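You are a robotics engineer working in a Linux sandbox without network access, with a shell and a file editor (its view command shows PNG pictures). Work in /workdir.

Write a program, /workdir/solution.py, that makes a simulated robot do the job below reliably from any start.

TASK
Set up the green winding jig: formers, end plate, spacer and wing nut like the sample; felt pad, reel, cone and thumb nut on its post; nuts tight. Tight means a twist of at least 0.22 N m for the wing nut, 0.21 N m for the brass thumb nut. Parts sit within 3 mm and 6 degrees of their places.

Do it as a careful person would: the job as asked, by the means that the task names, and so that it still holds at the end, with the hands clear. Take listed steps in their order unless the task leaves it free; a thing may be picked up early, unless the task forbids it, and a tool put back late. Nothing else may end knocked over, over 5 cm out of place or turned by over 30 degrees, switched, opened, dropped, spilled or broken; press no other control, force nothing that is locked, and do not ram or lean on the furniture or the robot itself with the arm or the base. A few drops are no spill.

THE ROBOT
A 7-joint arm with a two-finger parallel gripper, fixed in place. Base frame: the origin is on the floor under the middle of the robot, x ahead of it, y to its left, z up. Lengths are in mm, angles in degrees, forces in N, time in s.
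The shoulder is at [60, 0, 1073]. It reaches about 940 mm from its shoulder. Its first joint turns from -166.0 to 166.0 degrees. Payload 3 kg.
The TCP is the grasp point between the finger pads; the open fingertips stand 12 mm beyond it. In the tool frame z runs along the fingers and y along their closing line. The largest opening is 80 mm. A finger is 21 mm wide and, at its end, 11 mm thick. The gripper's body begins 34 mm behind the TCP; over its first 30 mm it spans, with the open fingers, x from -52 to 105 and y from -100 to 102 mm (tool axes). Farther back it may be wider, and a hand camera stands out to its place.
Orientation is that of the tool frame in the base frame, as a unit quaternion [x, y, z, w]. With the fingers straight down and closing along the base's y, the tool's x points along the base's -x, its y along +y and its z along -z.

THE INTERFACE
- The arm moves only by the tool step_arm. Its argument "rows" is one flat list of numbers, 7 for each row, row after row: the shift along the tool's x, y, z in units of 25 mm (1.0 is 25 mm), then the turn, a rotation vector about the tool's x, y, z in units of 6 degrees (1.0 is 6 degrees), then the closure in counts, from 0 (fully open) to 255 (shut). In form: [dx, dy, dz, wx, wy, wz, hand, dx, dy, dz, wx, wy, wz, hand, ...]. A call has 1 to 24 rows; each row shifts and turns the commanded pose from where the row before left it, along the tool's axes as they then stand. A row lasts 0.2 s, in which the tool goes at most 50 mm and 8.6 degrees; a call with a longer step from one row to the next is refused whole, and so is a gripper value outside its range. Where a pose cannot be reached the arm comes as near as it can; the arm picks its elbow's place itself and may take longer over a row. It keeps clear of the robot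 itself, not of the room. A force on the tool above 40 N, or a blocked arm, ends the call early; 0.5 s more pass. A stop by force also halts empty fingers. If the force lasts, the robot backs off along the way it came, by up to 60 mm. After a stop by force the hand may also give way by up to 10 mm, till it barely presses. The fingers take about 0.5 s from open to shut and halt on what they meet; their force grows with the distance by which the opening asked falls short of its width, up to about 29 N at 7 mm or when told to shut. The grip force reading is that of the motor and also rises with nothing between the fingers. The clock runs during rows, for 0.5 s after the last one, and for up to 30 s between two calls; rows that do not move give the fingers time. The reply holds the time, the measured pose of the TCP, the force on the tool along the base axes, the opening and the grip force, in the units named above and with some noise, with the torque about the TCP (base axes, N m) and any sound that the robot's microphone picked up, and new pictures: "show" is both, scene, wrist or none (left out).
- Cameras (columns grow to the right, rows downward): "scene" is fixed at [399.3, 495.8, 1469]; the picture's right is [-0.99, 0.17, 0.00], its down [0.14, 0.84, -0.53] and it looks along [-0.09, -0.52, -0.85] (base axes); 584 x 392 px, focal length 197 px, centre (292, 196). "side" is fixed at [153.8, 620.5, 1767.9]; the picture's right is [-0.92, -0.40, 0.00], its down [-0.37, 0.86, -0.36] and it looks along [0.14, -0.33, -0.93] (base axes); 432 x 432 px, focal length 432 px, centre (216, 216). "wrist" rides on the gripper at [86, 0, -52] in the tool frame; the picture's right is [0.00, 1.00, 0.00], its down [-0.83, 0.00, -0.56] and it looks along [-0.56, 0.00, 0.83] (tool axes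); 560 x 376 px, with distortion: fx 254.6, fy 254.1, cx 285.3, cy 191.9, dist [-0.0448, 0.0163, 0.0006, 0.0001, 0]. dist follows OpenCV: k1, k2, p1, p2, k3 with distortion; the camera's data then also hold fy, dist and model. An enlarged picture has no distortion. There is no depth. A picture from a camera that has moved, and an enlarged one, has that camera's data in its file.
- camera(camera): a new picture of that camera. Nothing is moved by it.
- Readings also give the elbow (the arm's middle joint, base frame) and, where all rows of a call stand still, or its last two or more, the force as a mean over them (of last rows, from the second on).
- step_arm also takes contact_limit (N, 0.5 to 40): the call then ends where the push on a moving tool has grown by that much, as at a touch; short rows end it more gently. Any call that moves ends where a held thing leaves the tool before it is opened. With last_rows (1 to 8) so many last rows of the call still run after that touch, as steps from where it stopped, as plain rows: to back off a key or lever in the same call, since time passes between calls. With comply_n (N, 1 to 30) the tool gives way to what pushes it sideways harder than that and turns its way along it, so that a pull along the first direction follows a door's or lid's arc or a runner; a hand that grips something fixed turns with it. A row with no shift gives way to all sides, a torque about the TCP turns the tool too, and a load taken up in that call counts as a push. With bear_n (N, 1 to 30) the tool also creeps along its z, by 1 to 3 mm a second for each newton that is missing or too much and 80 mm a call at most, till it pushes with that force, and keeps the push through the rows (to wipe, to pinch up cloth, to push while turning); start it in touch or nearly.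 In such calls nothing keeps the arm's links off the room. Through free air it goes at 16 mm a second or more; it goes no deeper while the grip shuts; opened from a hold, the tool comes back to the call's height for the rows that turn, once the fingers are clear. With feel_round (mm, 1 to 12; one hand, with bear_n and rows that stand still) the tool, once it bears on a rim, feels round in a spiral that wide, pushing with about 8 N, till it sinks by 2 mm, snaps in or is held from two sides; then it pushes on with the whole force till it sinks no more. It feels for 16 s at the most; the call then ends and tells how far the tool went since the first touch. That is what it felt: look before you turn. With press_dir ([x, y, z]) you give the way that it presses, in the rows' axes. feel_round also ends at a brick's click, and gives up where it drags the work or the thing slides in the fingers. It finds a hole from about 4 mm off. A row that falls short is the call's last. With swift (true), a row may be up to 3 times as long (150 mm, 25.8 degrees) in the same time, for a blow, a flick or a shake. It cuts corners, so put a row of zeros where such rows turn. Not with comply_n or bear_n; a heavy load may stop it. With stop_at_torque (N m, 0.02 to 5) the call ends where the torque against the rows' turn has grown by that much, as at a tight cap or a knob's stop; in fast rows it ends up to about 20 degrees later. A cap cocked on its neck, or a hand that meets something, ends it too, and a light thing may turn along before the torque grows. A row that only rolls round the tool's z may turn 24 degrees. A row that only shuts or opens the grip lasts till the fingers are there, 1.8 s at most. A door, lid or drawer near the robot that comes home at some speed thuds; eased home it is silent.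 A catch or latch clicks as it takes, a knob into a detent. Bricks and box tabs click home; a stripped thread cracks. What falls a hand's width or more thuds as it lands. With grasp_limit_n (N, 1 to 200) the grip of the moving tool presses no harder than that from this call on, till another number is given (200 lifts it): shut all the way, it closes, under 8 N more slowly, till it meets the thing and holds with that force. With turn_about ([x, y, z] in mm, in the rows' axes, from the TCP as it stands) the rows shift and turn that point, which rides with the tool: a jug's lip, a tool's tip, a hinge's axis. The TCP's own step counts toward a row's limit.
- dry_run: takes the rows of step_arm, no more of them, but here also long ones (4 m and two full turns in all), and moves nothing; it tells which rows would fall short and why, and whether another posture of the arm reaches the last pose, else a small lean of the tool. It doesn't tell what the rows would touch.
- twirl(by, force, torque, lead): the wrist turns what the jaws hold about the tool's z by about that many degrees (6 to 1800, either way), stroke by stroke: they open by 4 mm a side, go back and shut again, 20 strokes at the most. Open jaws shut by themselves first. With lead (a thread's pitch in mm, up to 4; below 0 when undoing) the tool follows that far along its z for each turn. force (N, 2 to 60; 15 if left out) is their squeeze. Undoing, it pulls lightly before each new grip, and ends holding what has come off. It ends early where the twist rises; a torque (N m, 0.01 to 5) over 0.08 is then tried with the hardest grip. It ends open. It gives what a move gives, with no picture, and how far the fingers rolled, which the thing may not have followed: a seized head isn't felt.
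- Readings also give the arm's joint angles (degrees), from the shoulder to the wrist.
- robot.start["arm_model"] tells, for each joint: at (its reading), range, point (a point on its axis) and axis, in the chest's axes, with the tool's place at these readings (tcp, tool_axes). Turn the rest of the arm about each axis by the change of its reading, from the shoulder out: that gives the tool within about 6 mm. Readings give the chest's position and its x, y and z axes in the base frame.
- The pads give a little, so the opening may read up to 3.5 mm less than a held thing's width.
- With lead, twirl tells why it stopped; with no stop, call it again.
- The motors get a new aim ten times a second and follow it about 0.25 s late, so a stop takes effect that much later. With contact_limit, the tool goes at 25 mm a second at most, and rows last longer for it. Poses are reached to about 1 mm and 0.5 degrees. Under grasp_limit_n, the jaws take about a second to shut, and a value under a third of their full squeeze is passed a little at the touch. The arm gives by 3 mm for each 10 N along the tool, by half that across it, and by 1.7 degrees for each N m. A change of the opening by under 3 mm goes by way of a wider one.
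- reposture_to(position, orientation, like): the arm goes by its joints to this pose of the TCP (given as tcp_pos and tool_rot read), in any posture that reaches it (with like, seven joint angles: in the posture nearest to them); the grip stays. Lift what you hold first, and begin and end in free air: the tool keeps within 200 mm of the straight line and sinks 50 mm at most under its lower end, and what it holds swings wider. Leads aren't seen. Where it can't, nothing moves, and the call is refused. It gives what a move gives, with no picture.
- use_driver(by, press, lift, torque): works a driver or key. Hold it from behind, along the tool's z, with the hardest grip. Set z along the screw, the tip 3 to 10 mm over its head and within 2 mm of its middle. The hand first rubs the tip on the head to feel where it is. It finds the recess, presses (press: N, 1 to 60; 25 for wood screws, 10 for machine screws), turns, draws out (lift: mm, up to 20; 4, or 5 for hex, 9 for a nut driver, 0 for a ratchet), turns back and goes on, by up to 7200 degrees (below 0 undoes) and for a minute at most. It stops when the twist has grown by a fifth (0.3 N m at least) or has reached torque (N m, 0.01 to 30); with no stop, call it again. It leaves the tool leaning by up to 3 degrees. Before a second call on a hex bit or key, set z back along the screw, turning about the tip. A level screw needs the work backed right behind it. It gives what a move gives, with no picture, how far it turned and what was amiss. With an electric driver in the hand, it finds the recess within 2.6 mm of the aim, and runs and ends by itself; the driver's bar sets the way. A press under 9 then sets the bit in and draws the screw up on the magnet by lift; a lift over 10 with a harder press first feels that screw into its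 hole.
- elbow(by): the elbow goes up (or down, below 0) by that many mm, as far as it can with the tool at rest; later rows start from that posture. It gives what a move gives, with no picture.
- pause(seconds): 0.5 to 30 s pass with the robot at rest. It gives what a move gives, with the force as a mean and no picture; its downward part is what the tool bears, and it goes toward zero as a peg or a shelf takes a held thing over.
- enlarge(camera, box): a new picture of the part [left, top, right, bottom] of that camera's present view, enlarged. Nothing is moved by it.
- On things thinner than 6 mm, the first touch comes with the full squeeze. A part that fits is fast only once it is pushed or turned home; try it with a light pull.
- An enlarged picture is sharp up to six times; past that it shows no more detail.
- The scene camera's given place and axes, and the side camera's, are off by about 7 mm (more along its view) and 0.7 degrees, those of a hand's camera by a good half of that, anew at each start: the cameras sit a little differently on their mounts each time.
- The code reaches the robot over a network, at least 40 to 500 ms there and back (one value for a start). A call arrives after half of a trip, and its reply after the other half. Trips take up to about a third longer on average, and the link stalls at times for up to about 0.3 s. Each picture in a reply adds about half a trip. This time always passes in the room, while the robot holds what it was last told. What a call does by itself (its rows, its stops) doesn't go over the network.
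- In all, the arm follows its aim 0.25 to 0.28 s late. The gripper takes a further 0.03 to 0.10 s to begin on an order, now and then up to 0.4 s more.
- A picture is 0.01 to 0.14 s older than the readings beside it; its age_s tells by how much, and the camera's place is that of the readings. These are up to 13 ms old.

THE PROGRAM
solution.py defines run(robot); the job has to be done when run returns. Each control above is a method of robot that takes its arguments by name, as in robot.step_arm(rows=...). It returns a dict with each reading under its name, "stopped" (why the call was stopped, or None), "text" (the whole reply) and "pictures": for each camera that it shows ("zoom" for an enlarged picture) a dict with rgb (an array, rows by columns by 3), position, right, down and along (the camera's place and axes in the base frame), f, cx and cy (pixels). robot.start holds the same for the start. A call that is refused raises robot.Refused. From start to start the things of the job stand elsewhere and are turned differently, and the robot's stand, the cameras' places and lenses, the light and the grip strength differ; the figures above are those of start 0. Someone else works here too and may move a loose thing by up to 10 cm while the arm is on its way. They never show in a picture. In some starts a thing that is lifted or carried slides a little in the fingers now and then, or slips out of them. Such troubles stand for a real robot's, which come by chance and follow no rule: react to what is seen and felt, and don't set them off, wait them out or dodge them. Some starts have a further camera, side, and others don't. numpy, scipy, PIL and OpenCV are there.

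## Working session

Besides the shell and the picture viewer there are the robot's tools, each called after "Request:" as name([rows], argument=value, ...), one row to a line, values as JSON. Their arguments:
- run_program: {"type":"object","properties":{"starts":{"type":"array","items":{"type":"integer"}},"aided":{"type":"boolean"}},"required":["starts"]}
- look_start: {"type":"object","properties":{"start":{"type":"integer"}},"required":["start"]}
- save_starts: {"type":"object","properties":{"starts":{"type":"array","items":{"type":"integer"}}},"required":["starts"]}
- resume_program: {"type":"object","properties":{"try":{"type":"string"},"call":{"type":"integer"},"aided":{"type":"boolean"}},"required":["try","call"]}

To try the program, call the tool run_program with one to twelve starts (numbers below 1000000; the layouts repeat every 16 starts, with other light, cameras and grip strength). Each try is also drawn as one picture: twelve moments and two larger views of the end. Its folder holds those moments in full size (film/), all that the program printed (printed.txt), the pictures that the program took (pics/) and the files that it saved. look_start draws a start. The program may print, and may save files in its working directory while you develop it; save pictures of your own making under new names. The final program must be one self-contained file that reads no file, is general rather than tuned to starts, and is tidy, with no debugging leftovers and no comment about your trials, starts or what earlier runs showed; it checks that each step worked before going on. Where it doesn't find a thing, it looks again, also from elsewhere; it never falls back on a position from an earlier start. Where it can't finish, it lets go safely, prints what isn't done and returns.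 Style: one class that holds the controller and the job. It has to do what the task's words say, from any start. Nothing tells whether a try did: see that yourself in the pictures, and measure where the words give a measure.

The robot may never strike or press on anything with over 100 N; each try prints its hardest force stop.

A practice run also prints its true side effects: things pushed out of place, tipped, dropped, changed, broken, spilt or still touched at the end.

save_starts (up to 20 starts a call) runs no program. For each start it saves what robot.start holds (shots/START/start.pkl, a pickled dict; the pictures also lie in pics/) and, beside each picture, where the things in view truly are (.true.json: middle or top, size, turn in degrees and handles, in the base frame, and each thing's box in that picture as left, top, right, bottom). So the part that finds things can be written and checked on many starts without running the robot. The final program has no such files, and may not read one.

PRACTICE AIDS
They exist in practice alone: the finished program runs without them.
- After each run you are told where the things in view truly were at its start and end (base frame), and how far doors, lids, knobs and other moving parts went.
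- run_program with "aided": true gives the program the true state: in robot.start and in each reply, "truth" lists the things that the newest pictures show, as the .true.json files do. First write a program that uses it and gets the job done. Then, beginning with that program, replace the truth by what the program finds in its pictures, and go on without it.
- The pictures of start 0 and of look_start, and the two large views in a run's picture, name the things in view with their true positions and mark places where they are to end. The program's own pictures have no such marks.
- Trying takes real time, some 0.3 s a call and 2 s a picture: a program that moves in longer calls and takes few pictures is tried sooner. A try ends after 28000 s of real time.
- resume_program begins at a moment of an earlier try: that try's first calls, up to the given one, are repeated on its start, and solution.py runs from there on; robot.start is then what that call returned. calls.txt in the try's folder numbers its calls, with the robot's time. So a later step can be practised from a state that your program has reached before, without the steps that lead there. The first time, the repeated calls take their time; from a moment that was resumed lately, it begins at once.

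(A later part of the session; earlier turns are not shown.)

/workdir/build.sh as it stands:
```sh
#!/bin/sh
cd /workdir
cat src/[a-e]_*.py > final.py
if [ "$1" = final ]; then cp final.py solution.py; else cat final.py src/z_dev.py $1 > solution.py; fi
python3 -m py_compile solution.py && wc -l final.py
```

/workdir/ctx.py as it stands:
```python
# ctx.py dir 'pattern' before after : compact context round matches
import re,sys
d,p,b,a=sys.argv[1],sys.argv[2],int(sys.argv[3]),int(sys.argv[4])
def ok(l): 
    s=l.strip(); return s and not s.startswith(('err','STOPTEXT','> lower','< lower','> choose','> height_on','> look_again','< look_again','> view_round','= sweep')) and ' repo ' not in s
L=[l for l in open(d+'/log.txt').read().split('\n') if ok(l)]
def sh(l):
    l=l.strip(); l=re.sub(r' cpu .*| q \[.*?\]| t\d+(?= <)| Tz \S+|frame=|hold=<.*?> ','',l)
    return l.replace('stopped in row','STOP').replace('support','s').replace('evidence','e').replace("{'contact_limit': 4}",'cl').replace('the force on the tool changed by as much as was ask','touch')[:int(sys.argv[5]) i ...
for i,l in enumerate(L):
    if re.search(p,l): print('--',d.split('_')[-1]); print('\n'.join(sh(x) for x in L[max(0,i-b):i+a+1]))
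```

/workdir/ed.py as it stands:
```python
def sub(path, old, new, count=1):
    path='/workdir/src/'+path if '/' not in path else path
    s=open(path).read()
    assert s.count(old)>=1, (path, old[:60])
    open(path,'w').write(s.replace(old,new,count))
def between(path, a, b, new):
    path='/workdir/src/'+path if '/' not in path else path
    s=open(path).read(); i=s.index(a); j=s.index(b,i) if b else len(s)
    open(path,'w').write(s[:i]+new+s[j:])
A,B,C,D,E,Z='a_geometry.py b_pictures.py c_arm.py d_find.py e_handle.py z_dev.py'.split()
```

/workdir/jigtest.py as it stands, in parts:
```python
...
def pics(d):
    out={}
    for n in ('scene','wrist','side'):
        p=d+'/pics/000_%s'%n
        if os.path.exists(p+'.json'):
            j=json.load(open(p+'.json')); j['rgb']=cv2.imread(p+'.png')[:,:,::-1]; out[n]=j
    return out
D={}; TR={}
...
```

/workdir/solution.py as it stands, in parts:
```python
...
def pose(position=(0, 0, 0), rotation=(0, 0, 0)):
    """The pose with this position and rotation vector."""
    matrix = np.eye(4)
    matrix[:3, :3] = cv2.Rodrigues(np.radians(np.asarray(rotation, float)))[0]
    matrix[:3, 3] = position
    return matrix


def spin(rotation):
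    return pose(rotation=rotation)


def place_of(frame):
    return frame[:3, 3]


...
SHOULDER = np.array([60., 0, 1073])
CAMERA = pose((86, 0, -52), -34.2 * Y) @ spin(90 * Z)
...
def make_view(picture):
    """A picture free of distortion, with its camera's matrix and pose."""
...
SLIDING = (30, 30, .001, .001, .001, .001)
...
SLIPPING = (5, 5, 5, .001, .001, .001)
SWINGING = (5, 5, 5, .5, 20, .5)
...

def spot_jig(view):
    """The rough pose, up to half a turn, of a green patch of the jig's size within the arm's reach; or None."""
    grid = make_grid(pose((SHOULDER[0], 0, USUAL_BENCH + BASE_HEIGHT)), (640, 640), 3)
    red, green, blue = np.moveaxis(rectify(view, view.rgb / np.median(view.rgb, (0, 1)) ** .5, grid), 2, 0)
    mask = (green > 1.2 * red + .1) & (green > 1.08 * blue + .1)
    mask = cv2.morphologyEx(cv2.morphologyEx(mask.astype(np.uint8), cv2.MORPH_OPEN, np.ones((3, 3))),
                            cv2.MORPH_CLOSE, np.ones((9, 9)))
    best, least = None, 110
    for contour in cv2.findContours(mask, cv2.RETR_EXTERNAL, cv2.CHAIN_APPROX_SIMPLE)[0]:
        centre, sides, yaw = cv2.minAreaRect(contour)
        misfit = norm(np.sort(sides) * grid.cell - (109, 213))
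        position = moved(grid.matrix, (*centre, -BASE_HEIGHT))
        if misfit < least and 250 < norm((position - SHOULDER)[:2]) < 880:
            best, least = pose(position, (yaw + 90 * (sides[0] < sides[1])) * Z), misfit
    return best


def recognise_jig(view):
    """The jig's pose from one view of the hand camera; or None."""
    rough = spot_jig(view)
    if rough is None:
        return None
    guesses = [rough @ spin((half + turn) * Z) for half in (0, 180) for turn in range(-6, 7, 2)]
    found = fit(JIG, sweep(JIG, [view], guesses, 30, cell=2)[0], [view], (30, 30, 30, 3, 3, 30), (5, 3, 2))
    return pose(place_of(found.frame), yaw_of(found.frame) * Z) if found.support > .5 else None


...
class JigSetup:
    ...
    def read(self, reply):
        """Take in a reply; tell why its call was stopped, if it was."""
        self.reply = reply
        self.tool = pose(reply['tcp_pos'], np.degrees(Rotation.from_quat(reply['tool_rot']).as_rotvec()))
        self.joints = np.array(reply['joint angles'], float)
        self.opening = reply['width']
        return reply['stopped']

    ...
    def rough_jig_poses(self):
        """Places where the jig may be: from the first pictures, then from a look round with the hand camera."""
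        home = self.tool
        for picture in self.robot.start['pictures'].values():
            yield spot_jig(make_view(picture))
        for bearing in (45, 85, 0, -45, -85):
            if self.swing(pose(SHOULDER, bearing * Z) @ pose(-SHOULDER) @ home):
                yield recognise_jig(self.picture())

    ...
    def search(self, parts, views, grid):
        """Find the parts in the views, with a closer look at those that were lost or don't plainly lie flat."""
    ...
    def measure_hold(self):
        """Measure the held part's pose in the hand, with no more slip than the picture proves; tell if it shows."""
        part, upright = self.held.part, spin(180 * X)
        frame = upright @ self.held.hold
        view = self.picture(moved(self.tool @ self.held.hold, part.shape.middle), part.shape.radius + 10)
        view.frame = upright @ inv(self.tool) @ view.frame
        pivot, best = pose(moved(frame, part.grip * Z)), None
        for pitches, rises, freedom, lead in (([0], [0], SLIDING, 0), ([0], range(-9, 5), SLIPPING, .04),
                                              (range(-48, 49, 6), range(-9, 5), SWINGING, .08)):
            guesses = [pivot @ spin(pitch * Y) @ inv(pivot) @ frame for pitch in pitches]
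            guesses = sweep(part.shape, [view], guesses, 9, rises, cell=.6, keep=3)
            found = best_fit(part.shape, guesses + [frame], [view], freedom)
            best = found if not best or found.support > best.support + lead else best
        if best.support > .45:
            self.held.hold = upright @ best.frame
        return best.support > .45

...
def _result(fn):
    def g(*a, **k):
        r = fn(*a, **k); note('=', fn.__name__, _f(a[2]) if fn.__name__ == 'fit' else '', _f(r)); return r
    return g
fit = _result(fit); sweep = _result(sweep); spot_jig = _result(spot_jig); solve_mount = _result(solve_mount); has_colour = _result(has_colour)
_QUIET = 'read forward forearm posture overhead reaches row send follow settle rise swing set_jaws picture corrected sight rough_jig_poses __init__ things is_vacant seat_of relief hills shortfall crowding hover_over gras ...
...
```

```bash
cd /workdir && cp -r src src_v7 && cat > tmp/e73.py <<'EOF'
from ed import *
sub(B, '''def spot_jig(view):
    """The rough pose, up to half a turn, of a green patch of the jig's size within the arm's reach; or None."""
''', '''def green_patches(view):
    """The green patches of about the jig's size within the arm's reach, each with its pose up to half a turn."""
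''')
sub(B, '''    best, least = None, 110
''', '')
sub(B, '''        if misfit < least and 250 < norm((position - SHOULDER)[:2]) < 880:
            best, least = pose(position, (yaw + 90 * (sides[0] < sides[1])) * Z), misfit
    return best
''', '''        if misfit < 110 and 250 < norm((position - SHOULDER)[:2]) < 880:
            yield Record(frame=pose(position, (yaw + 90 * (sides[0] < sides[1])) * Z), misfit=misfit)
''')
sub(B, '''    rough = spot_jig(view)
    if rough is None:
        return None
    guesses = [rough @ spin(''', '''    patch = min(green_patches(view), key=lambda patch: patch.misfit, default=None)
    if patch is None:
        return None
    guesses = [patch.frame @ spin(''')
sub(D, '''        """Places where the jig may be: from the first pictures, then from a look round with the hand camera."""
        home = self.tool
        for picture in self.robot.start['pictures'].values():
            yield spot_jig(make_view(picture))
''', '''        """Places where the jig may be: the nearest good ones in the first pictures, then from a look round."""
        home, pictures = self.tool, self.robot.start['pictures'].values()
        patches = [patch for picture in pictures for patch in green_patches(make_view(picture))]
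        for patch in sorted(patches, key=lambda patch: norm((place_of(patch.frame - home))[:2]) + 2 * patch.misfit):
            yield patch.frame
''')
sub(D, "norm((place_of(patch.frame - home))[:2])", "norm(place_of(patch.frame - home)[:2])")
sub(E, '''        for pitches, rises, freedom, lead in (([0], [0], SLIDING, 0), ([0], range(-9, 5), SLIPPING, .04),
                                              (range(-48, 49, 6), range(-9, 5), SWINGING, .08)):
            guesses = [pivot @ spin(pitch * Y) @ inv(pivot) @ frame for pitch in pitches]
''', '''        yaws = np.outer(range(-30, 31, 2) if part.period and not part.flat else [0], Z)
        for turns, rises, freedom, lead in ((yaws, [0], SLIDING, 0), (yaws, range(-9, 5), SLIPPING, .04),
                                            (np.outer(range(-48, 49, 6), Y), range(-9, 5), SWINGING, .08)):
            guesses = [pivot @ spin(turn) @ inv(pivot) @ frame for turn in turns]
''')
sub(Z, " spot_jig = _result(spot_jig);", "")
EOF
PYTHONPATH=. python3 tmp/e73.py && ./build.sh final && grep -n "spot_jig" solution.py; awk 'length>120' solution.py; wc -l solution.py
python3 - <<'EOF'
import sys,glob,re,pickle
src=open('/workdir/jigtest.py').read().split("def cands")[0]
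exec(src)
T={}
for f in glob.glob('runs/0[3-9]*/log.txt'):
    m=re.search(r'= solve_mount +\[<(\S+) (\S+)',open(f).read())
    if m: T[int(f.split('start')[1].split('/')[0])%16]=np.array([float(m.group(1)),float(m.group(2))])
errs=[];gaps=[]
for s,d in D.items():
    P=pics(d); w=P['wrist']; cam=make_view(w).frame; home=cam@inv(CAMERA)
    for names in (list(P),['scene','wrist']):
        ps=[p for n in names for p in green_patches(make_view(P[n]))]
        c=[(norm(place_of(p.frame-home)[:2])+2*p.misfit,norm(place_of(p.frame)[:2]-T[s%16])) for p in ps]; c.sort()
        errs.append(c[0][1]); f=[x for x,e in c if e>90]
        if f: gaps.append(f[0]-c[0][0])
print(len(errs),np.percentile(errs,[50,95,100]),np.sort(gaps)[:8])
EOF
```

```text
1481 final.py
1481 solution.py
266 [ 7.58 27.38 44.3 ] [562.67 562.67 666.28 666.28 669.89 669.89 676.33 676.33]
```

```bash
cd /workdir && ./build.sh && python3 -c "import ast;ast.parse(open('solution.py').read())"
```

```text
1481 final.py
```

Request:
run_program(starts=[400,401,402,403,404,405,406,407,408,409,410,411])

```text
start 400: the program ran to its end; ended at 778 s after 436 calls; force stops 0; side effects: none; picture: runs/065_start400/film.png
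truly, at the start (base frame, mm): largest former middle [484.0, 265.0, 767.0], turned -32.0 degrees; large former middle [326.0, 416.0, 767.0], turned 106.0 degrees; small former middle [557.0, 146.0, 767.0], turned -103.0 degrees; smallest former middle [395.0, 324.0, 767.0], turned -39.0 degrees; end plate middle [372.0, 531.0, 765.0], turned -139.0 degrees; aluminium spacer middle [472.0, 511.0, 768.0], turned -56.0 degrees; red felt pad middle [550.0, 366.0, 764.0], turned -57.0 degrees; copper reel middle [602.0, 320.0, 782.0], turned -45.0 degrees; black cone middle [243.0, 615.0, 770.0], turned -157.0 degrees; wing nut middle [447.0, 445.0, 768.0], turned 58.0 degrees; brass thumb nut middle [230.0, 446.0, 773.0], turned 8.0 degrees; cone holder middle [85.0, 679.0, 768.0], turned 45.0 degrees
truly, at the end (base frame, mm): largest former middle [161.0, 602.0, 819.0], turned -45.0 degrees; large former middle [161.0, 603.0, 834.0], turned 135.0 degrees; small former middle [161.0, 603.0, 849.0], turned -45.0 degrees; smallest former middle [161.0, 603.0, 864.0], turned -45.0 degrees; end plate middle [161.0, 603.0, 877.0], turned -45.0 degrees; aluminium spacer middle [162.0, 602.0, 889.0], turned -33.0 degrees; red felt pad middle [246.0, 518.0, 784.0], turned 81.0 degrees; copper reel middle [246.0, 517.0, 810.0], turned 36.0 degrees; black cone middle [246.0, 517.0, 834.0], turned -128.0 degrees; wing nut middle [161.0, 602.0, 906.0], turned 116.0 degrees; brass thumb nut middle [246.0, 518.0, 849.0], turned -55.0 degrees; cone holder middle [85.0, 679.0, 768.0], turned 45.0 degrees; plastic tub middle [502.0, 700.0, 803.0], turned 135.0 degrees; parts tray middle [318.0, 813.0, 772.0], turned 135.0 degrees; sample former set middle [53.0, 781.0, 823.0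], turned -45.0 degrees
The jig is set up and both nuts are tight.

start 401: the program ran to its end; ended at 1078 s after 538 calls; force stops 0; side effects: none; picture: runs/065_start401/film.png
truly, at the start (base frame, mm): largest former middle [677.0, 255.0, 767.0], turned 21.0 degrees; large former middle [523.0, 203.0, 767.0], turned 152.0 degrees; small former middle [863.0, 11.0, 767.0], turned -29.0 degrees; smallest former middle [643.0, 92.0, 767.0], turned -144.0 degrees; end plate middle [561.0, 391.0, 765.0], turned 55.0 degrees; aluminium spacer middle [715.0, 36.0, 768.0], turned -93.0 degrees; red felt pad middle [774.0, -64.0, 764.0], turned -4.0 degrees; copper reel middle [729.0, 142.0, 782.0], turned -55.0 degrees; black cone middle [489.0, 461.0, 768.0], turned 13.0 degrees; wing nut middle [555.0, 306.0, 768.0], turned 103.0 degrees; brass thumb nut middle [408.0, 540.0, 767.0], turned 96.0 degrees; cone holder middle [340.0, 506.0, 768.0], turned 37.0 degrees
truly, at the end (base frame, mm): largest former middle [373.0, 390.0, 820.0], turned 135.0 degrees; large former middle [373.0, 390.0, 834.0], turned 135.0 degrees; small former middle [373.0, 391.0, 849.0], turned -45.0 degrees; smallest former middle [511.0, 376.0, 767.0], turned 34.0 degrees; end plate middle [561.0, 391.0, 765.0], turned 55.0 degrees; aluminium spacer middle [715.0, 36.0, 768.0], turned -93.0 degrees; red felt pad middle [459.0, 305.0, 784.0], turned 34.0 degrees; copper reel middle [458.0, 305.0, 810.0], turned -14.0 degrees; black cone middle [458.0, 305.0, 834.0], turned 53.0 degrees; wing nut middle [555.0, 306.0, 768.0], turned 103.0 degrees; brass thumb nut middle [458.0, 305.0, 849.0], turned 56.0 degrees; cone holder middle [340.0, 506.0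, 768.0], turned 37.0 degrees; plastic tub middle [714.0, 488.0, 803.0], turned 135.0 degrees; parts tray middle [530.0, 601.0, 772.0], turned 135.0 degrees; sample former set middle [265.0, 569.0, 823.0], turned -45.0 degrees
The smallest former slipped out of the fingers.
Not done: mounting the smallest former; mounting the end plate; mounting the spacer; mounting the wing nut; tightening the wing nut

start 402: the program ran to its end; ended at 956 s after 513 calls; force stops 0; side effects: none; picture: runs/065_start402/film.png
truly, at the start (base frame, mm): largest former middle [701.0, -307.0, 767.0], turned -93.0 degrees; large former middle [825.0, -70.0, 767.0], turned -59.0 degrees; small former middle [691.0, -468.0, 767.0], turned 180.0 degrees; smallest former middle [689.0, -166.0, 767.0], turned 83.0 degrees; end plate middle [807.0, 100.0, 765.0], turned -162.0 degrees; aluminium spacer middle [697.0, -98.0, 768.0], turned 125.0 degrees; red felt pad middle [773.0, -495.0, 764.0], turned -141.0 degrees; copper reel middle [791.0, -415.0, 782.0], turned -82.0 degrees; black cone middle [844.0, 62.0, 773.0], turned 53.0 degrees; wing nut middle [798.0, -222.0, 768.0], turned 49.0 degrees; brass thumb nut middle [768.0, 186.0, 767.0], turned -114.0 degrees
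truly, at the end (base frame, mm): largest former middle [690.0, 112.0, 819.0], turned -90.0 degrees; large former middle [690.0, 112.0, 834.0], turned -90.0 degrees; small former middle [690.0, 112.0, 849.0], turned -90.0 degrees; smallest former middle [690.0, 112.0, 864.0], turned 90.0 degrees; end plate middle [690.0, 112.0, 876.0], turned -90.0 degrees; aluminium spacer middle [689.0, 112.0, 889.0], turned 146.0 degrees; red felt pad middle [690.0, -8.0, 784.0], turned -112.0 degrees; copper reel middle [690.0, -8.0, 810.0], turned 59.0 degrees; black cone middle [690.0, -8.0, 834.0], turned 27.0 degrees; wing nut middle [690.0, 112.0, 906.0], turned 18.0 degrees; brass thumb nut middle [690.0, -8.0, 849.0], turned -58.0 degrees; cone holder middle [690.0, 220.0, 768.0], turned 0.0 degrees; plastic tub middle [1000.0, -60.0, 803.0], turned 90.0 degrees; parts tray middle [950.0, 150.0, 772.0], turned 90.0 degrees; sample former set middle [740.0, 315.0, 823.0], turned -90.0 degrees
The jig is set up and both nuts are tight.

start 403: the program ran to its end; ended at 944 s after 468 calls; force stops 0; side effects: none; picture: runs/065_start403/film.png
truly, at the start (base frame, mm): largest former middle [727.0, 157.0, 767.0], turned -50.0 degrees; large former middle [581.0, 302.0, 767.0], turned -44.0 degrees; small former middle [806.0, 57.0, 767.0], turned 125.0 degrees; smallest former middle [687.0, 251.0, 767.0], turned -31.0 degrees; end plate middle [646.0, 437.0, 765.0], turned 63.0 degrees; aluminium spacer middle [742.0, 352.0, 768.0], turned -94.0 degrees; red felt pad middle [797.0, 231.0, 764.0], turned -55.0 degrees; copper reel middle [871.0, 158.0, 782.0], turned -55.0 degrees; black cone middle [315.0, 477.0, 768.0], turned -153.0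 degrees; wing nut middle [541.0, 499.0, 768.0], turned 135.0 degrees; brass thumb nut middle [560.0, 390.0, 767.0], turned -43.0 degrees; cone holder middle [332.0, 573.0, 768.0], turned 45.0 degrees; sample former set middle [301.0, 675.0, 823.0], turned -45.0 degrees
truly, at the end (base frame, mm): largest former middle [409.0, 497.0, 819.0], turned -45.0 degrees; large former middle [409.0, 496.0, 834.0], turned -45.0 degrees; small former middle [409.0, 496.0, 849.0], turned 135.0 degrees; smallest former middle [409.0, 496.0, 864.0], turned -45.0 degrees; end plate middle [409.0, 496.0, 877.0], turned 135.0 degrees; aluminium spacer middle [408.0, 496.0, 890.0], turned -70.0 degrees; red felt pad middle [493.0, 412.0, 784.0], turned 57.0 degrees; copper reel middle [495.0, 412.0, 810.0], turned 36.0 degrees; black cone middle [494.0, 412.0, 834.0], turned 33.0 degrees; wing nut middle [409.0, 496.0, 906.0], turned -65.0 degrees; brass thumb nut middle [494.0, 412.0, 849.0], turned 128.0 degrees; cone holder middle [332.0, 573.0, 768.0], turned 45.0 degrees; plastic tub middle [750.0, 594.0, 803.0], turned 135.0 degrees; parts tray middle [566.0, 707.0, 772.0], turned 135.0 degrees; sample former set middle [301.0, 675.0, 823.0], turned -45.0 degrees
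The jig is set up and both nuts are tight.

start 404: the program ran to its end; ended at 1204 s after 593 calls; force stops 0; side effects: none; picture: runs/065_start404/film.png
truly, at the start (base frame, mm): largest former middle [301.0, 535.0, 767.0], turned 57.0 degrees; large former middle [200.0, 454.0, 767.0], turned -116.0 degrees; small former middle [366.0, 240.0, 767.0], turned -55.0 degrees; smallest former middle [287.0, 330.0, 767.0], turned -54.0 degrees; end plate middle [394.0, 429.0, 765.0], turned -46.0 degrees; aluminium spacer middle [122.0, 390.0, 768.0], turned 160.0 degrees; red felt pad middle [486.0, 261.0, 764.0], turned 5.0 degrees; copper reel middle [455.0, 152.0, 782.0], turned 114.0 degrees; black cone middle [43.0, 686.0, 768.0], turned 64.0 degrees; wing nut middle [215.0, 609.0, 768.0], turned 125.0 degrees; brass thumb nut middle [149.0, 479.0, 775.0], turned -114.0 degrees; oil can middle [562.0, 364.0, 853.0], turned 155.0 degrees; rewound fan stator middle [566.0, 566.0, 837.0], turned -155.0 degrees; rewound fan bottom cover middle [566.0, 566.0, 778.0], turned -155.0 degrees; plastic tub middle [361.0, 700.0, 803.0], turned 135.0 degrees
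truly, at the end (base frame, mm): largest former middle [20.0, 602.0, 819.0], turned 135.0 degrees; large former middle [20.0, 603.0, 834.0], turned -45.0 degrees; small former middle [20.0, 603.0, 849.0], turned -45.0 degrees; smallest former middle [20.0, 602.0, 864.0], turned -45.0 degrees; end plate middle [19.0, 602.0, 877.0], turned -45.0 degrees; aluminium spacer middle [19.0, 603.0, 890.0], turned 174.0 degrees; red felt pad middle [104.0, 518.0, 784.0], turned 153.0 degrees; copper reel middle [105.0, 517.0, 810.0], turned 172.0 degrees; black cone middle [105.0, 517.0, 834.0], turned 28.0 degrees; wing nut middle [20.0, 602.0, 906.0], turned 154.0 degrees; brass thumb nut middle [105.0, 518.0, 849.0], turned 6.0 degrees; cone holder middle [-57.0, 679.0, 768.0], turned 45.0 degrees; plastic tub middle [361.0, 700.0, 803.0], turned 135.0 degrees; parts tray middle [177.0, 813.0, 772.0], turned 135.0 degrees; sample former set middle [-88.0, 781.0, 823.0], turned -45.0 degrees
The felt pad slipped out of the fingers.
The felt pad slipped out of the fingers.
The jig is set up and both nuts are tight.

start 405: the program ran to its end; ended at 967 s after 472 calls; force stops 0; side effects: none; picture: runs/065_start405/film.png
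truly, at the start (base frame, mm): largest former middle [580.0, 119.0, 767.0], turned -44.0 degrees; large former middle [381.0, 220.0, 767.0], turned -84.0 degrees; small former middle [628.0, -7.0, 767.0], turned -16.0 degrees; smallest former middle [487.0, 154.0, 767.0], turned -51.0 degrees; end plate middle [548.0, 325.0, 765.0], turned 67.0 degrees; aluminium spacer middle [390.0, 440.0, 768.0], turned -66.0 degrees; red felt pad middle [745.0, 35.0, 764.0], turned -80.0 degrees; copper reel middle [620.0, 237.0, 782.0], turned -132.0 degrees; black cone middle [330.0, 491.0, 768.0], turned -37.0 degrees; wing nut middle [381.0, 528.0, 768.0], turned 49.0 degrees; brass thumb nut middle [460.0, 366.0, 767.0], turned 74.0 degrees
truly, at the end (base frame, mm): largest former middle [267.0, 426.0, 819.0], turned -45.0 degrees; large former middle [267.0, 426.0, 834.0], turned -45.0 degrees; small former middle [267.0, 426.0, 849.0], turned 135.0 degrees; smallest former middle [267.0, 426.0, 864.0], turned -45.0 degrees; end plate middle [267.0, 426.0, 877.0], turned 135.0 degrees; aluminium spacer middle [267.0, 426.0, 890.0], turned -53.0 degrees; red felt pad middle [352.0, 342.0, 784.0], turned -32.0 degrees; copper reel middle [352.0, 341.0, 810.0], turned 28.0 degrees; black cone middle [352.0, 341.0, 834.0], turned 57.0 degrees; wing nut middle [267.0, 426.0, 906.0], turned -57.0 degrees; brass thumb nut middle [352.0, 341.0, 849.0], turned -151.0 degrees; cone holder middle [191.0, 502.0, 768.0], turned 45.0 degrees; plastic tub middle [608.0, 523.0, 803.0], turned 135.0 degrees; parts tray middle [424.0, 636.0, 772.0], turned 135.0 degrees; sample former set middle [159.0, 605.0, 823.0], turned -45.0 degrees
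The jig is set up and both nuts are tight.

start 406: the program ran to its end; ended at 822 s after 423 calls; force stops 0; side effects: none; picture: runs/065_start406/film.png
truly, at the start (base frame, mm): largest former middle [586.0, 184.0, 767.0], turned -48.0 degrees; large former middle [408.0, 293.0, 767.0], turned -41.0 degrees; small former middle [660.0, 94.0, 767.0], turned 170.0 degrees; smallest former middle [553.0, 299.0, 767.0], turned -34.0 degrees; end plate middle [507.0, 374.0, 765.0], turned 116.0 degrees; aluminium spacer middle [493.0, 214.0, 768.0], turned 109.0 degrees; red felt pad middle [659.0, 256.0, 764.0], turned -46.0 degrees; copper reel middle [709.0, 214.0, 782.0], turned -45.0 degrees; black cone middle [396.0, 520.0, 768.0], turned -62.0 degrees; wing nut middle [454.0, 477.0, 768.0], turned -158.0 degrees; brass thumb nut middle [330.0, 533.0, 767.0], turned 27.0 degrees
truly, at the end (base frame, mm): largest former middle [267.0, 496.0, 819.0], turned -45.0 degrees; large former middle [268.0, 496.0, 834.0], turned -45.0 degrees; small former middle [267.0, 496.0, 849.0], turned -45.0 degrees; smallest former middle [267.0, 496.0, 864.0], turned -45.0 degrees; end plate middle [267.0, 496.0, 877.0], turned 135.0 degrees; aluminium spacer middle [267.0, 497.0, 889.0], turned 153.0 degrees; red felt pad middle [352.0, 412.0, 784.0], turned 74.0 degrees; copper reel middle [352.0, 411.0, 810.0], turned 34.0 degrees; black cone middle [352.0, 411.0, 834.0], turned -97.0 degrees; wing nut middle [267.0, 496.0, 906.0], turned 98.0 degrees; brass thumb nut middle [352.0, 412.0, 849.0], turned -75.0 degrees; cone holder middle [191.0, 573.0, 768.0], turned 45.0 degrees; plastic tub middle [608.0, 594.0, 803.0], turned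 135.0 degrees; parts tray middle [424.0, 707.0, 772.0], turned 135.0 degrees; sample former set middle [159.0, 675.0, 823.0], turned -45.0 degrees
The jig is set up and both nuts are tight.

start 407: the program ran to its end; ended at 889 s after 490 calls; force stops 0; side effects: none; picture: runs/065_start407/film.png
truly, at the start (base frame, mm): largest former middle [181.0, -638.0, 767.0], turned -128.0 degrees; large former middle [367.0, -425.0, 767.0], turned -96.0 degrees; small former middle [98.0, -708.0, 767.0], turned 70.0 degrees; smallest former middle [237.0, -538.0, 767.0], turned 132.0 degrees; end plate middle [553.0, -447.0, 765.0], turned 57.0 degrees; aluminium spacer middle [288.0, -613.0, 768.0], turned 13.0 degrees; red felt pad middle [392.0, -631.0, 764.0], turned -63.0 degrees; copper reel middle [202.0, -770.0, 782.0], turned -140.0 degrees; black cone middle [447.0, -526.0, 768.0], turned 74.0 degrees; wing nut middle [337.0, -678.0, 768.0], turned -3.0 degrees; brass thumb nut middle [571.0, -363.0, 767.0], turned 144.0 degrees; cone holder middle [608.0, -226.0, 768.0], turned -45.0 degrees; sample former set middle [711.0, -194.0, 823.0], turned -135.0 degrees
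truly, at the end (base frame, mm): largest former middle [532.0, -303.0, 819.0], turned -134.0 degrees; large former middle [532.0, -302.0, 834.0], turned -135.0 degrees; small former middle [532.0, -303.0, 849.0], turned 45.0 degrees; smallest former middle [532.0, -303.0, 864.0], turned -135.0 degrees; end plate middle [532.0, -303.0, 877.0], turned 45.0 degrees; aluminium spacer middle [531.0, -302.0, 890.0], turned 51.0 degrees; red felt pad middle [447.0, -388.0, 784.0], turned -15.0 degrees; copper reel middle [447.0, -388.0, 810.0], turned -90.0 degrees; black cone middle [447.0, -387.0, 834.0], turned 83.0 degrees; wing nut middle [532.0, -303.0, 906.0], turned 31.0 degrees; brass thumb nut middle [447.0, -387.0, 849.0], turned 33.0 degrees; cone holder middle [608.0, -226.0, 768.0], turned -45.0 degrees; plastic tub middle [629.0, -643.0, 803.0], turned 45.0 degrees; parts tray middle [742.0, -460.0, 772.0], turned 45.0 degrees; sample former set middle [711.0, -194.0, 823.0], turned -135.0 degrees
The jig is set up and both nuts are tight.

start 408: the program ran to its end; ended at 799 s after 506 calls; force stops 0; side effects: none; picture: runs/065_start408/film.png
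truly, at the start (base frame, mm): largest former middle [647.0, 184.0, 767.0], turned -48.0 degrees; large former middle [506.0, 325.0, 767.0], turned -58.0 degrees; small former middle [733.0, 39.0, 767.0], turned 46.0 degrees; smallest former middle [581.0, 256.0, 767.0], turned -45.0 degrees; end plate middle [631.0, 388.0, 765.0], turned 41.0 degrees; aluminium spacer middle [694.0, 118.0, 768.0], turned 163.0 degrees; red felt pad middle [690.0, 299.0, 764.0], turned -39.0 degrees; copper reel middle [784.0, 171.0, 782.0], turned 19.0 degrees; black cone middle [495.0, 532.0, 768.0], turned -54.0 degrees; wing nut middle [538.0, 189.0, 768.0], turned -79.0 degrees; brass thumb nut middle [540.0, 489.0, 767.0], turned 36.0 degrees
truly, at the end (base frame, mm): largest former middle [338.0, 497.0, 819.0], turned -45.0 degrees; large former middle [338.0, 497.0, 834.0], turned -45.0 degrees; small former middle [338.0, 497.0, 849.0], turned 135.0 degrees; smallest former middle [338.0, 496.0, 864.0], turned -45.0 degrees; end plate middle [338.0, 496.0, 877.0], turned 135.0 degrees; aluminium spacer middle [338.0, 496.0, 889.0], turned -125.0 degrees; red felt pad middle [423.0, 411.0, 784.0], turned 121.0 degrees; copper reel middle [423.0, 412.0, 810.0], turned 65.0 degrees; black cone middle [423.0, 411.0, 834.0], turned -84.0 degrees; wing nut middle [338.0, 496.0, 906.0], turned -67.0 degrees; brass thumb nut middle [423.0, 412.0, 849.0], turned 161.0 degrees; cone holder middle [262.0, 573.0, 768.0], turned 45.0 degrees; plastic tub middle [679.0, 594.0, 803.0], turned 135.0 degrees; parts tray middle [495.0, 707.0, 772.0], turned 135.0 degrees; sample former set middle [230.0, 675.0, 823.0], turned -45.0 degrees
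The smallest former slipped out of the fingers.
The spacer slipped out of the fingers.
The spacer slipped out of the fingers.
The jig is set up and both nuts are tight.

start 409: the program ran to its end; ended at 808 s after 465 calls; force stops 0; side effects: none; picture: runs/065_start409/film.png
truly, at the start (base frame, mm): largest former middle [745.0, 142.0, 767.0], turned -45.0 degrees; large former middle [567.0, 245.0, 767.0], turned -123.0 degrees; small former middle [828.0, 40.0, 767.0], turned -5.0 degrees; smallest former middle [694.0, 289.0, 767.0], turned -59.0 degrees; end plate middle [587.0, 499.0, 765.0], turned -137.0 degrees; aluminium spacer middle [519.0, 541.0, 768.0], turned -152.0 degrees; red felt pad middle [837.0, 286.0, 764.0], turned 97.0 degrees; copper reel middle [629.0, 373.0, 782.0], turned 145.0 degrees; black cone middle [469.0, 594.0, 768.0], turned 177.0 degrees; wing nut middle [874.0, 145.0, 768.0], turned 172.0 degrees; brass thumb nut middle [415.0, 396.0, 770.0], turned -114.0 degrees; cone holder middle [368.0, 537.0, 768.0], turned 45.0 degrees
truly, at the end (base frame, mm): largest former middle [444.0, 461.0, 819.0], turned -45.0 degrees; large former middle [444.0, 461.0, 834.0], turned -45.0 degrees; small former middle [444.0, 461.0, 849.0], turned -45.0 degrees; smallest former middle [444.0, 461.0, 864.0], turned -47.0 degrees; end plate middle [444.0, 461.0, 877.0], turned -45.0 degrees; aluminium spacer middle [444.0, 461.0, 890.0], turned -151.0 degrees; red felt pad middle [529.0, 376.0, 784.0], turned -77.0 degrees; copper reel middle [529.0, 376.0, 810.0], turned 145.0 degrees; black cone middle [529.0, 376.0, 834.0], turned -103.0 degrees; wing nut middle [444.0, 461.0, 906.0], turned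 -68.0 degrees; brass thumb nut middle [529.0, 376.0, 849.0], turned 91.0 degrees; cone holder middle [368.0, 537.0, 768.0], turned 45.0 degrees; plastic tub middle [785.0, 559.0, 803.0], turned 135.0 degrees; parts tray middle [601.0, 672.0, 772.0], turned 135.0 degrees; sample former set middle [336.0, 640.0, 823.0], turned -45.0 degrees
The jig is set up and both nuts are tight.

start 410: the program ran to its end; ended at 692 s after 404 calls; force stops 0; side effects: none; picture: runs/065_start410/film.png
truly, at the start (base frame, mm): largest former middle [615.0, 286.0, 767.0], turned -44.0 degrees; large former middle [515.0, 374.0, 767.0], turned 119.0 degrees; small former middle [737.0, 136.0, 767.0], turned 4.0 degrees; smallest former middle [595.0, 486.0, 767.0], turned -47.0 degrees; end plate middle [541.0, 561.0, 765.0], turned 142.0 degrees; aluminium spacer middle [474.0, 598.0, 768.0], turned -136.0 degrees; red felt pad middle [689.0, 361.0, 764.0], turned -73.0 degrees; copper reel middle [826.0, 226.0, 782.0], turned 138.0 degrees; black cone middle [327.0, 704.0, 768.0], turned -135.0 degrees; wing nut middle [634.0, 208.0, 768.0], turned 27.0 degrees; brass thumb nut middle [473.0, 630.0, 767.0], turned -24.0 degrees
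truly, at the end (base frame, mm): largest former middle [338.0, 567.0, 819.0], turned -45.0 degrees; large former middle [338.0, 567.0, 834.0], turned 135.0 degrees; small former middle [338.0, 567.0, 849.0], turned 135.0 degrees; smallest former middle [338.0, 567.0, 864.0], turned -45.0 degrees; end plate middle [338.0, 567.0, 877.0], turned 135.0 degrees; aluminium spacer middle [337.0, 567.0, 890.0], turned -125.0 degrees; red felt pad middle [422.0, 482.0, 784.0], turned 86.0 degrees; copper reel middle [423.0, 481.0, 810.0], turned -164.0 degrees; black cone middle [423.0, 482.0, 834.0], turned -58.0 degrees; wing nut middle [338.0, 567.0, 906.0], turned 133.0 degrees; brass thumb nut middle [423.0, 482.0, 849.0], turned 98.0 degrees; cone holder middle [262.0, 643.0, 768.0], turned 45.0 degrees; plastic tub middle [679.0, 665.0, 803.0], turned 135.0 degrees; parts tray middle [495.0, 778.0, 772.0], turned 135.0 degrees; sample former set middle [230.0, 746.0, 823.0], turned -45.0 degrees
The jig is set up and both nuts are tight.

start 411: the program ran to its end; ended at 824 s after 445 calls; force stops 0; side effects: none; picture: runs/065_start411/film.png
truly, at the start (base frame, mm): largest former middle [403.0, 199.0, 767.0], turned -38.0 degrees; large former middle [259.0, 356.0, 767.0], turned -125.0 degrees; small former middle [491.0, 98.0, 767.0], turned 27.0 degrees; smallest former middle [352.0, 289.0, 767.0], turned -43.0 degrees; end plate middle [337.0, 461.0, 765.0], turned -132.0 degrees; aluminium spacer middle [187.0, 624.0, 768.0], turned -146.0 degrees; red felt pad middle [555.0, 164.0, 764.0], turned 22.0 degrees; copper reel middle [427.0, 369.0, 782.0], turned -113.0 degrees; black cone middle [279.0, 536.0, 768.0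], turned -20.0 degrees; wing nut middle [503.0, 248.0, 768.0], turned 93.0 degrees; brass thumb nut middle [133.0, 651.0, 767.0], turned -80.0 degrees; oil can middle [633.0, 293.0, 853.0], turned 155.0 degrees; plastic tub middle [431.0, 629.0, 803.0], turned 135.0 degrees
truly, at the end (base frame, mm): largest former middle [90.0, 532.0, 819.0], turned -45.0 degrees; large former middle [90.0, 532.0, 834.0], turned -45.0 degrees; small former middle [90.0, 532.0, 849.0], turned 135.0 degrees; smallest former middle [90.0, 532.0, 864.0], turned -45.0 degrees; end plate middle [90.0, 532.0, 877.0], turned -45.0 degrees; aluminium spacer middle [91.0, 532.0, 889.0], turned -140.0 degrees; red felt pad middle [175.0, 448.0, 784.0], turned 94.0 degrees; copper reel middle [175.0, 447.0, 810.0], turned -63.0 degrees; black cone middle [175.0, 447.0, 834.0], turned -90.0 degrees; wing nut middle [91.0, 532.0, 906.0], turned 140.0 degrees; brass thumb nut middle [175.0, 447.0, 849.0], turned -138.0 degrees; cone holder middle [14.0, 608.0, 768.0], turned 45.0 degrees; plastic tub middle [431.0, 629.0, 803.0], turned 135.0 degrees; parts tray middle [247.0, 742.0, 772.0], turned 135.0 degrees; sample former set middle [-18.0, 711.0, 823.0], turned -45.0 degrees
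The jig is set up and both nuts are tight.
```

```bash
cd /workdir; python3 sm.py runs/065_start*; python3 ctx.py runs/065_start401 'install smallest' 0 75 170
```

```text
start400 survey x x |clear p(thumbnut) x set_down p(cone) x set_down |largeforme p |largeforme p |smallforme p |smallforme p |endplate p f |space p |wingnut p run_down |feltpad p |reel p |cone p f |thumbnut p run_down ||T wingnut |wingnut |wingnut ||T thumbnut |thumbnut |thumbnut END real 1054 cpu 49
start401 survey |clear |largeforme p |largeforme p |smallforme p x set_down p f |smallforme p DROP put_on_pin-FAIL X X X X X X survey X X X X X X X X X X X X survey X X X X X X X X X X X X find-FAIL |feltpad p |reel p |cone p f |thumbnut p run_down ||T thumbnut |thumbnut |thumbnut END real 1560 cpu 290
start402 survey x x x |clear p(cone) x set_down p(thumbnut) x set_down p(endplate) x set_down |largeforme p |largeforme p f |smallforme p |smallforme p f |endplate p f |space p |wingnut p run_down |feltpad p x set_down p |reel p x set_down p |cone p f |thumbnut p run_down ||T wingnut |wingnut |wingnut ||T thumbnut |thumbnut |thumbnut END real 1388 cpu 130
start403 survey |clear |largeforme p f |largeforme p |smallforme p |smallforme p |endplate p |space p |wingnut p x set_down p run_down |feltpad p |reel PICKFAIL x find p |cone p x set_down p |thumbnut p x set_down p run_down ||T wingnut |wingnut |wingnut ||T thumbnut |thumbnut |thumbnut END real 1340 cpu 63
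start404 survey x |clear p(thumbnut) x set_down p(cone) x set_down |largeforme PICKFAIL x find p f f f slide_on-FAIL put_on_pin-FAIL x set_down p |largeforme p f |smallforme p |smallforme p |endplate p |space p |wingnut p run_down |feltpad p DROP put_on_pin-FAIL x find p DROP put_on_pin-FAIL X X X x find p |reel p |cone p f |thumbnut p run_down ||T wingnut |wingnut |wingnut ||T thumbnut |thumbnut |thumbnut |thumbnut END real 1644 cpu 80
start405 survey x |clear PICKFAIL(wingnut) x find p(cone) x set_down |largeforme p |largeforme p |smallforme p |smallforme p f |endplate p f |space p |wingnut p x set_down p run_down |feltpad p f |reel p |cone p f |thumbnut p run_down ||T wingnut |wingnut |wingnut ||T thumbnut |thumbnut |thumbnut END real 1325 cpu 48
start406 survey x |clear p(thumbnut) x set_down |largeforme p |largeforme p |smallforme p |smallforme p |endplate p |space p |wingnut p run_down |feltpad p |reel p |cone p |thumbnut p run_down ||T wingnut |wingnut |wingnut ||T thumbnut |thumbnut |thumbnut END real 1152 cpu 43
start407 survey x x |clear p(thumbnut) x set_down |largeforme p |largeforme p f |smallforme p f |smallforme PICKFAIL x find p f |endplate p measure_hold-FAIL put_on_pin-FAIL x set_down p f |space p f |wingnut p x set_down p run_down |feltpad p |reel p |cone p |thumbnut p run_down ||T wingnut |wingnut |wingnut ||T thumbnut |thumbnut |thumbnut END real 1157 cpu 50
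start408 survey |clear |largeforme p |largeforme p f |smallforme p |smallforme p DROP put_on_pin-FAIL x find p f |endplate p f |space p DROP put_on_pin-FAIL x find PICKFAIL x find p DROP put_on_pin-FAIL x find p |wingnut p run_down |feltpad p f |reel p |cone p |thumbnut p run_down ||T wingnut |wingnut |wingnut ||T thumbnut |thumbnut |thumbnut END real 1106 cpu 39
start409 survey x x |clear p(thumbnut) x set_down |largeforme p |largeforme p |smallforme p f |smallforme p f |endplate p |space p f |wingnut p x set_down p run_down |feltpad p x set_down p |reel p |cone p |thumbnut p f run_down ||T wingnut |wingnut |wingnut ||T thumbnut |thumbnut |thumbnut END real 1195 cpu 64
start410 survey |clear p(cone) x set_down |largeforme p f |largeforme p |smallforme p |smallforme p |endplate p |space p |wingnut p run_down |feltpad p |reel p |cone p |thumbnut p run_down ||T wingnut |wingnut |wingnut ||T thumbnut |thumbnut |thumbnut END real 1038 cpu 46
start411 survey x x |clear |largeforme p |largeforme p f |smallforme PICKFAIL x find p |smallforme p f |endplate p f |space p f |wingnut p x set_down p f run_down |feltpad p f |reel p |cone p f |thumbnut p run_down ||T wingnut |wingnut |wingnut ||T thumbnut |thumbnut |thumbnut END real 1094 cpu 58
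-- start401
> install smallest former
< height_on_pin None
> pick_up smallest former
< choose {tool=<643.0 92.3 776.2 y-54.1 t0.0> span=32.00 opening=46.00 cost=4.32}
#118 step 3  <373.6 391.4 1005.2 y-135.0 t0.3> F [1.3, 0.2, 0.0] w 52.6 0.0
#120 step 1  <643.0 91.9 1005.4 y-54.0 t0.3> F [0.7, 0.1, -0.3] w 45.9 0.1
#121 step 5  <642.4 91.5 821.4 y-54.0 t0.1> F [0.5, -0.6, -0.2] w 45.9 0.0
= fit [view38] {<643.1 92.6 760.2 y-53.9 t0.0> s=0.86 e=251.54}
= fit [view38] {<645.8 88.8 775.2 y-56.0 t0.0> s=0.40 e=16.58}
#123 step 1  <643.0 92.1 822.7 y-54.0 t0.1> F [0.4, -0.5, 0.2] w 45.9 0.1
#124 step 10 cl <642.5 92.2 775.7 y-54.0 t0.1> F [-0.1, -0.3, 0.0] w 45.9 0.1
#125 step 1  <642.5 92.7 775.8 y-54.0 t0.0> F [0.0, -0.7, -0.1] w 30.6 36.2
< pick_up True
> put_on_pin
> yaw_for_pin smallest former
< yaw_for_pin 270
> carry <373.8 391.2 930.8 y45.0 t0.0> array
> route [643.1, 92.6, 776.2] [373.8, 391.2, 930.8] 43.72
< route array
#126 step 23  <438.2 394.9 951.8 y32.2 t0.6> F [-2.4, 0.5, 1.0] w 0.0 28.2 STOP 22: the held thing left the tool; the commanded pose is
#127 step 1  <440.5 394.9 951.2 y32.2 t0.6> F [1.3, -0.5, 0.5] w 45.1 0.0
#128 step 3  <441.1 395.7 1003.2 y32.0 t0.5> F [0.0, 0.1, -0.2] w 45.1 0.1
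< carry False
< put_on_pin False
> find smallest former
> examine_stacks smallest former [[largest former large former small former smallest former end plate spacer wing nut]]
> examine smallest former [373.8, 391.2, 841.2] 34
< view_round [view39 view40 view41]
= fit [view39 view40 view41] {<375.4 395.9 844.9 y44.6 t7.8> s=0.39 e=16.73}
= fit [view39 view40 view41] {<375.2 396.6 844.5 y40.3 t4.6> s=0.36 e=5.91}
= fit [view39 view40 view41] {<378.4 393.8 843.3 y54.4 t1.0> s=0.35 e=-0.24}
= fit [view39 view40 view41] {<371.3 387.9 843.0 y32.6 t0.6> s=0.36 e=2.10}
= fit [view39 view40 view41] {<372.5 385.4 842.2 y22.1 t11.0> s=0.35 e=0.28}
= fit [view39 view40 view41] {<375.5 391.9 855.9 y50.0 t8.8> s=0.41 e=19.23}
= fit [view39 view40 view41] {<374.8 388.2 858.8 y43.8 t10.0> s=0.43 e=27.44}
= fit [view39 view40 view41] {<375.4 387.8 856.3 y64.9 t13.3> s=0.38 e=8.75}
= fit [view39 view40 view41] {<377.0 392.4 849.9 y27.8 t5.4> s=0.42 e=20.82}
= fit [view39 view40 view41] {<373.2 391.1 856.9 y74.7 t7.1> s=0.36 e=3.55}
= fit [view39 view40 view41] {<374.3 390.3 846.1 y27.1 t16.1> s=0.32 e=-10.22}
= fit [view39 view40 view41] {<371.5 387.2 848.0 y41.5 t14.4> s=0.39 e=14.84}
= fit [view39 view40 view41] {<375.3 394.8 843.9 y55.9 t15.2> s=0.36 e=4.38}
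= fit [view39 view40 view41] {<377.7 389.0 845.2 y-138.0 t6.0> s=0.43 e=29.87}
= fit [view39 view40 view41] {<376.7 396.2 846.9 y52.9 t27.1> s=0.34 e=-4.04}
= fit [view39 view40 view41] {<378.8 393.6 840.4 y-123.5 t15.6> s=0.39 e=10.19}
= fit [view39 view40 view41] {<375.6 393.0 849.0 y56.3 t17.8> s=0.36 e=2.96}
= fit [view39 view40 view41] {<382.6 392.2 838.2 y-113.6 t6.6> s=0.47 e=21.29}
= fit [view39 view40 view41] {<373.0 384.0 844.9 y30.5 t10.4> s=0.40 e=20.12}
= fit [view39 view40 view41] {<371.5 386.8 843.4 y-149.8 t10.2> s=0.38 e=12.12}
= fit [view39 view40 view41] {<375.7 388.0 843.8 y-134.0 t2.1> s=0.35 e=0.10}
= fit [view39 view40 view41] {<372.7 384.9 842.5 y-150.5 t20.8> s=0.40 e=14.73}
= fit [view39 view40 view41] {<378.8 384.7 860.2 y29.4 t32.2> s=0.33 e=-8.44}
= fit [view39 view40 view41] {<369.6 391.8 843.7 y27.2 t20.7> s=0.35 e=1.31}
= fit [view39 view40 view41] {<374.5 391.3 848.4 y-143.7 t29.1> s=0.30 e=-17.90}
= fit [view39 view40 view41] {<376.0 396.0 846.7 y57.2 t30.7> s=0.33 e=-5.23}
= fit [view39 view40 view41] {<375.4 396.0 856.3 y56.0 t21.2> s=0.42 e=23.27}
= fit [view39 view40 view41] {<372.6 396.4 843.7 y61.9 t33.5> s=0.39 e=10.18}
= fit [view39 view40 view41] {<377.2 388.8 841.9 y-150.5 t26.7> s=0.38 e=7.65}
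= fit [view39 view40 view41] {<376.8 392.9 854.8 y-123.8 t22.6> s=0.40 e=10.37}
= fit [view39 view40 view41] {<375.8 393.2 851.9 y57.4 t17.8> s=0.46 e=28.18}
= fit [view39 view40 view41] {<376.2 395.2 760.2 y56.3 t0.0> s=0.00 e=0.00}
= fit [view39] {<375.6 393.0 849.0 y56.3 t17.8> s=0.28 e=-29.24}
= fit [view40] {<375.6 393.0 849.0 y56.3 t17.8> s=0.39 e=17.27}
= fit [view41] {<375.6 393.0 849.0 y56.3 t17.8> s=0.40 e=21.75}
< examine False
> examine smallest former [373.8, 391.2, 772.2] 60
< view_round [view42 view43 view44]
= fit [view42 view43 view44] {<370.9 402.2 837.0 y19.1 t19.4> s=0.38 e=4.03}
= fit [view42 view43 view44] {<371.4 395.2 843.4 y46.5 t4.1> s=0.46 e=29.47}
= fit [view42 view43 view44] {<367.7 398.7 832.6 y75.3 t24.4> s=0.45 e=11.81}
= fit [view42 view43 view44] {<378.7 389.8 835.9 y25.0 t14.5> s=0.39 e=7.17}
= fit [view42 view43 view44] {<367.3 389.0 833.2 y73.5 t3.0> s=0.52 e=28.12}
= fit [view42 view43 view44] {<378.5 393.1 849.0 y43.8 t12.2> s=0.49 e=29.74}
= fit [view42 view43 view44] {<373.2 396.6 846.3 y43.5 t2.9> s=0.55 e=47.32}
= fit [view42 view43 view44] {<374.8 394.8 843.5 y35.6 t7.3> s=0.49 e=15.48}
= fit [view42 view43 view44] {<376.1 393.3 844.5 y59.7 t5.5> s=0.46 e=17.92}
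= fit [view42 view43 view44] {<376.2 391.5 841.7 y23.8 t9.0> s=0.44 e=14.47}
```

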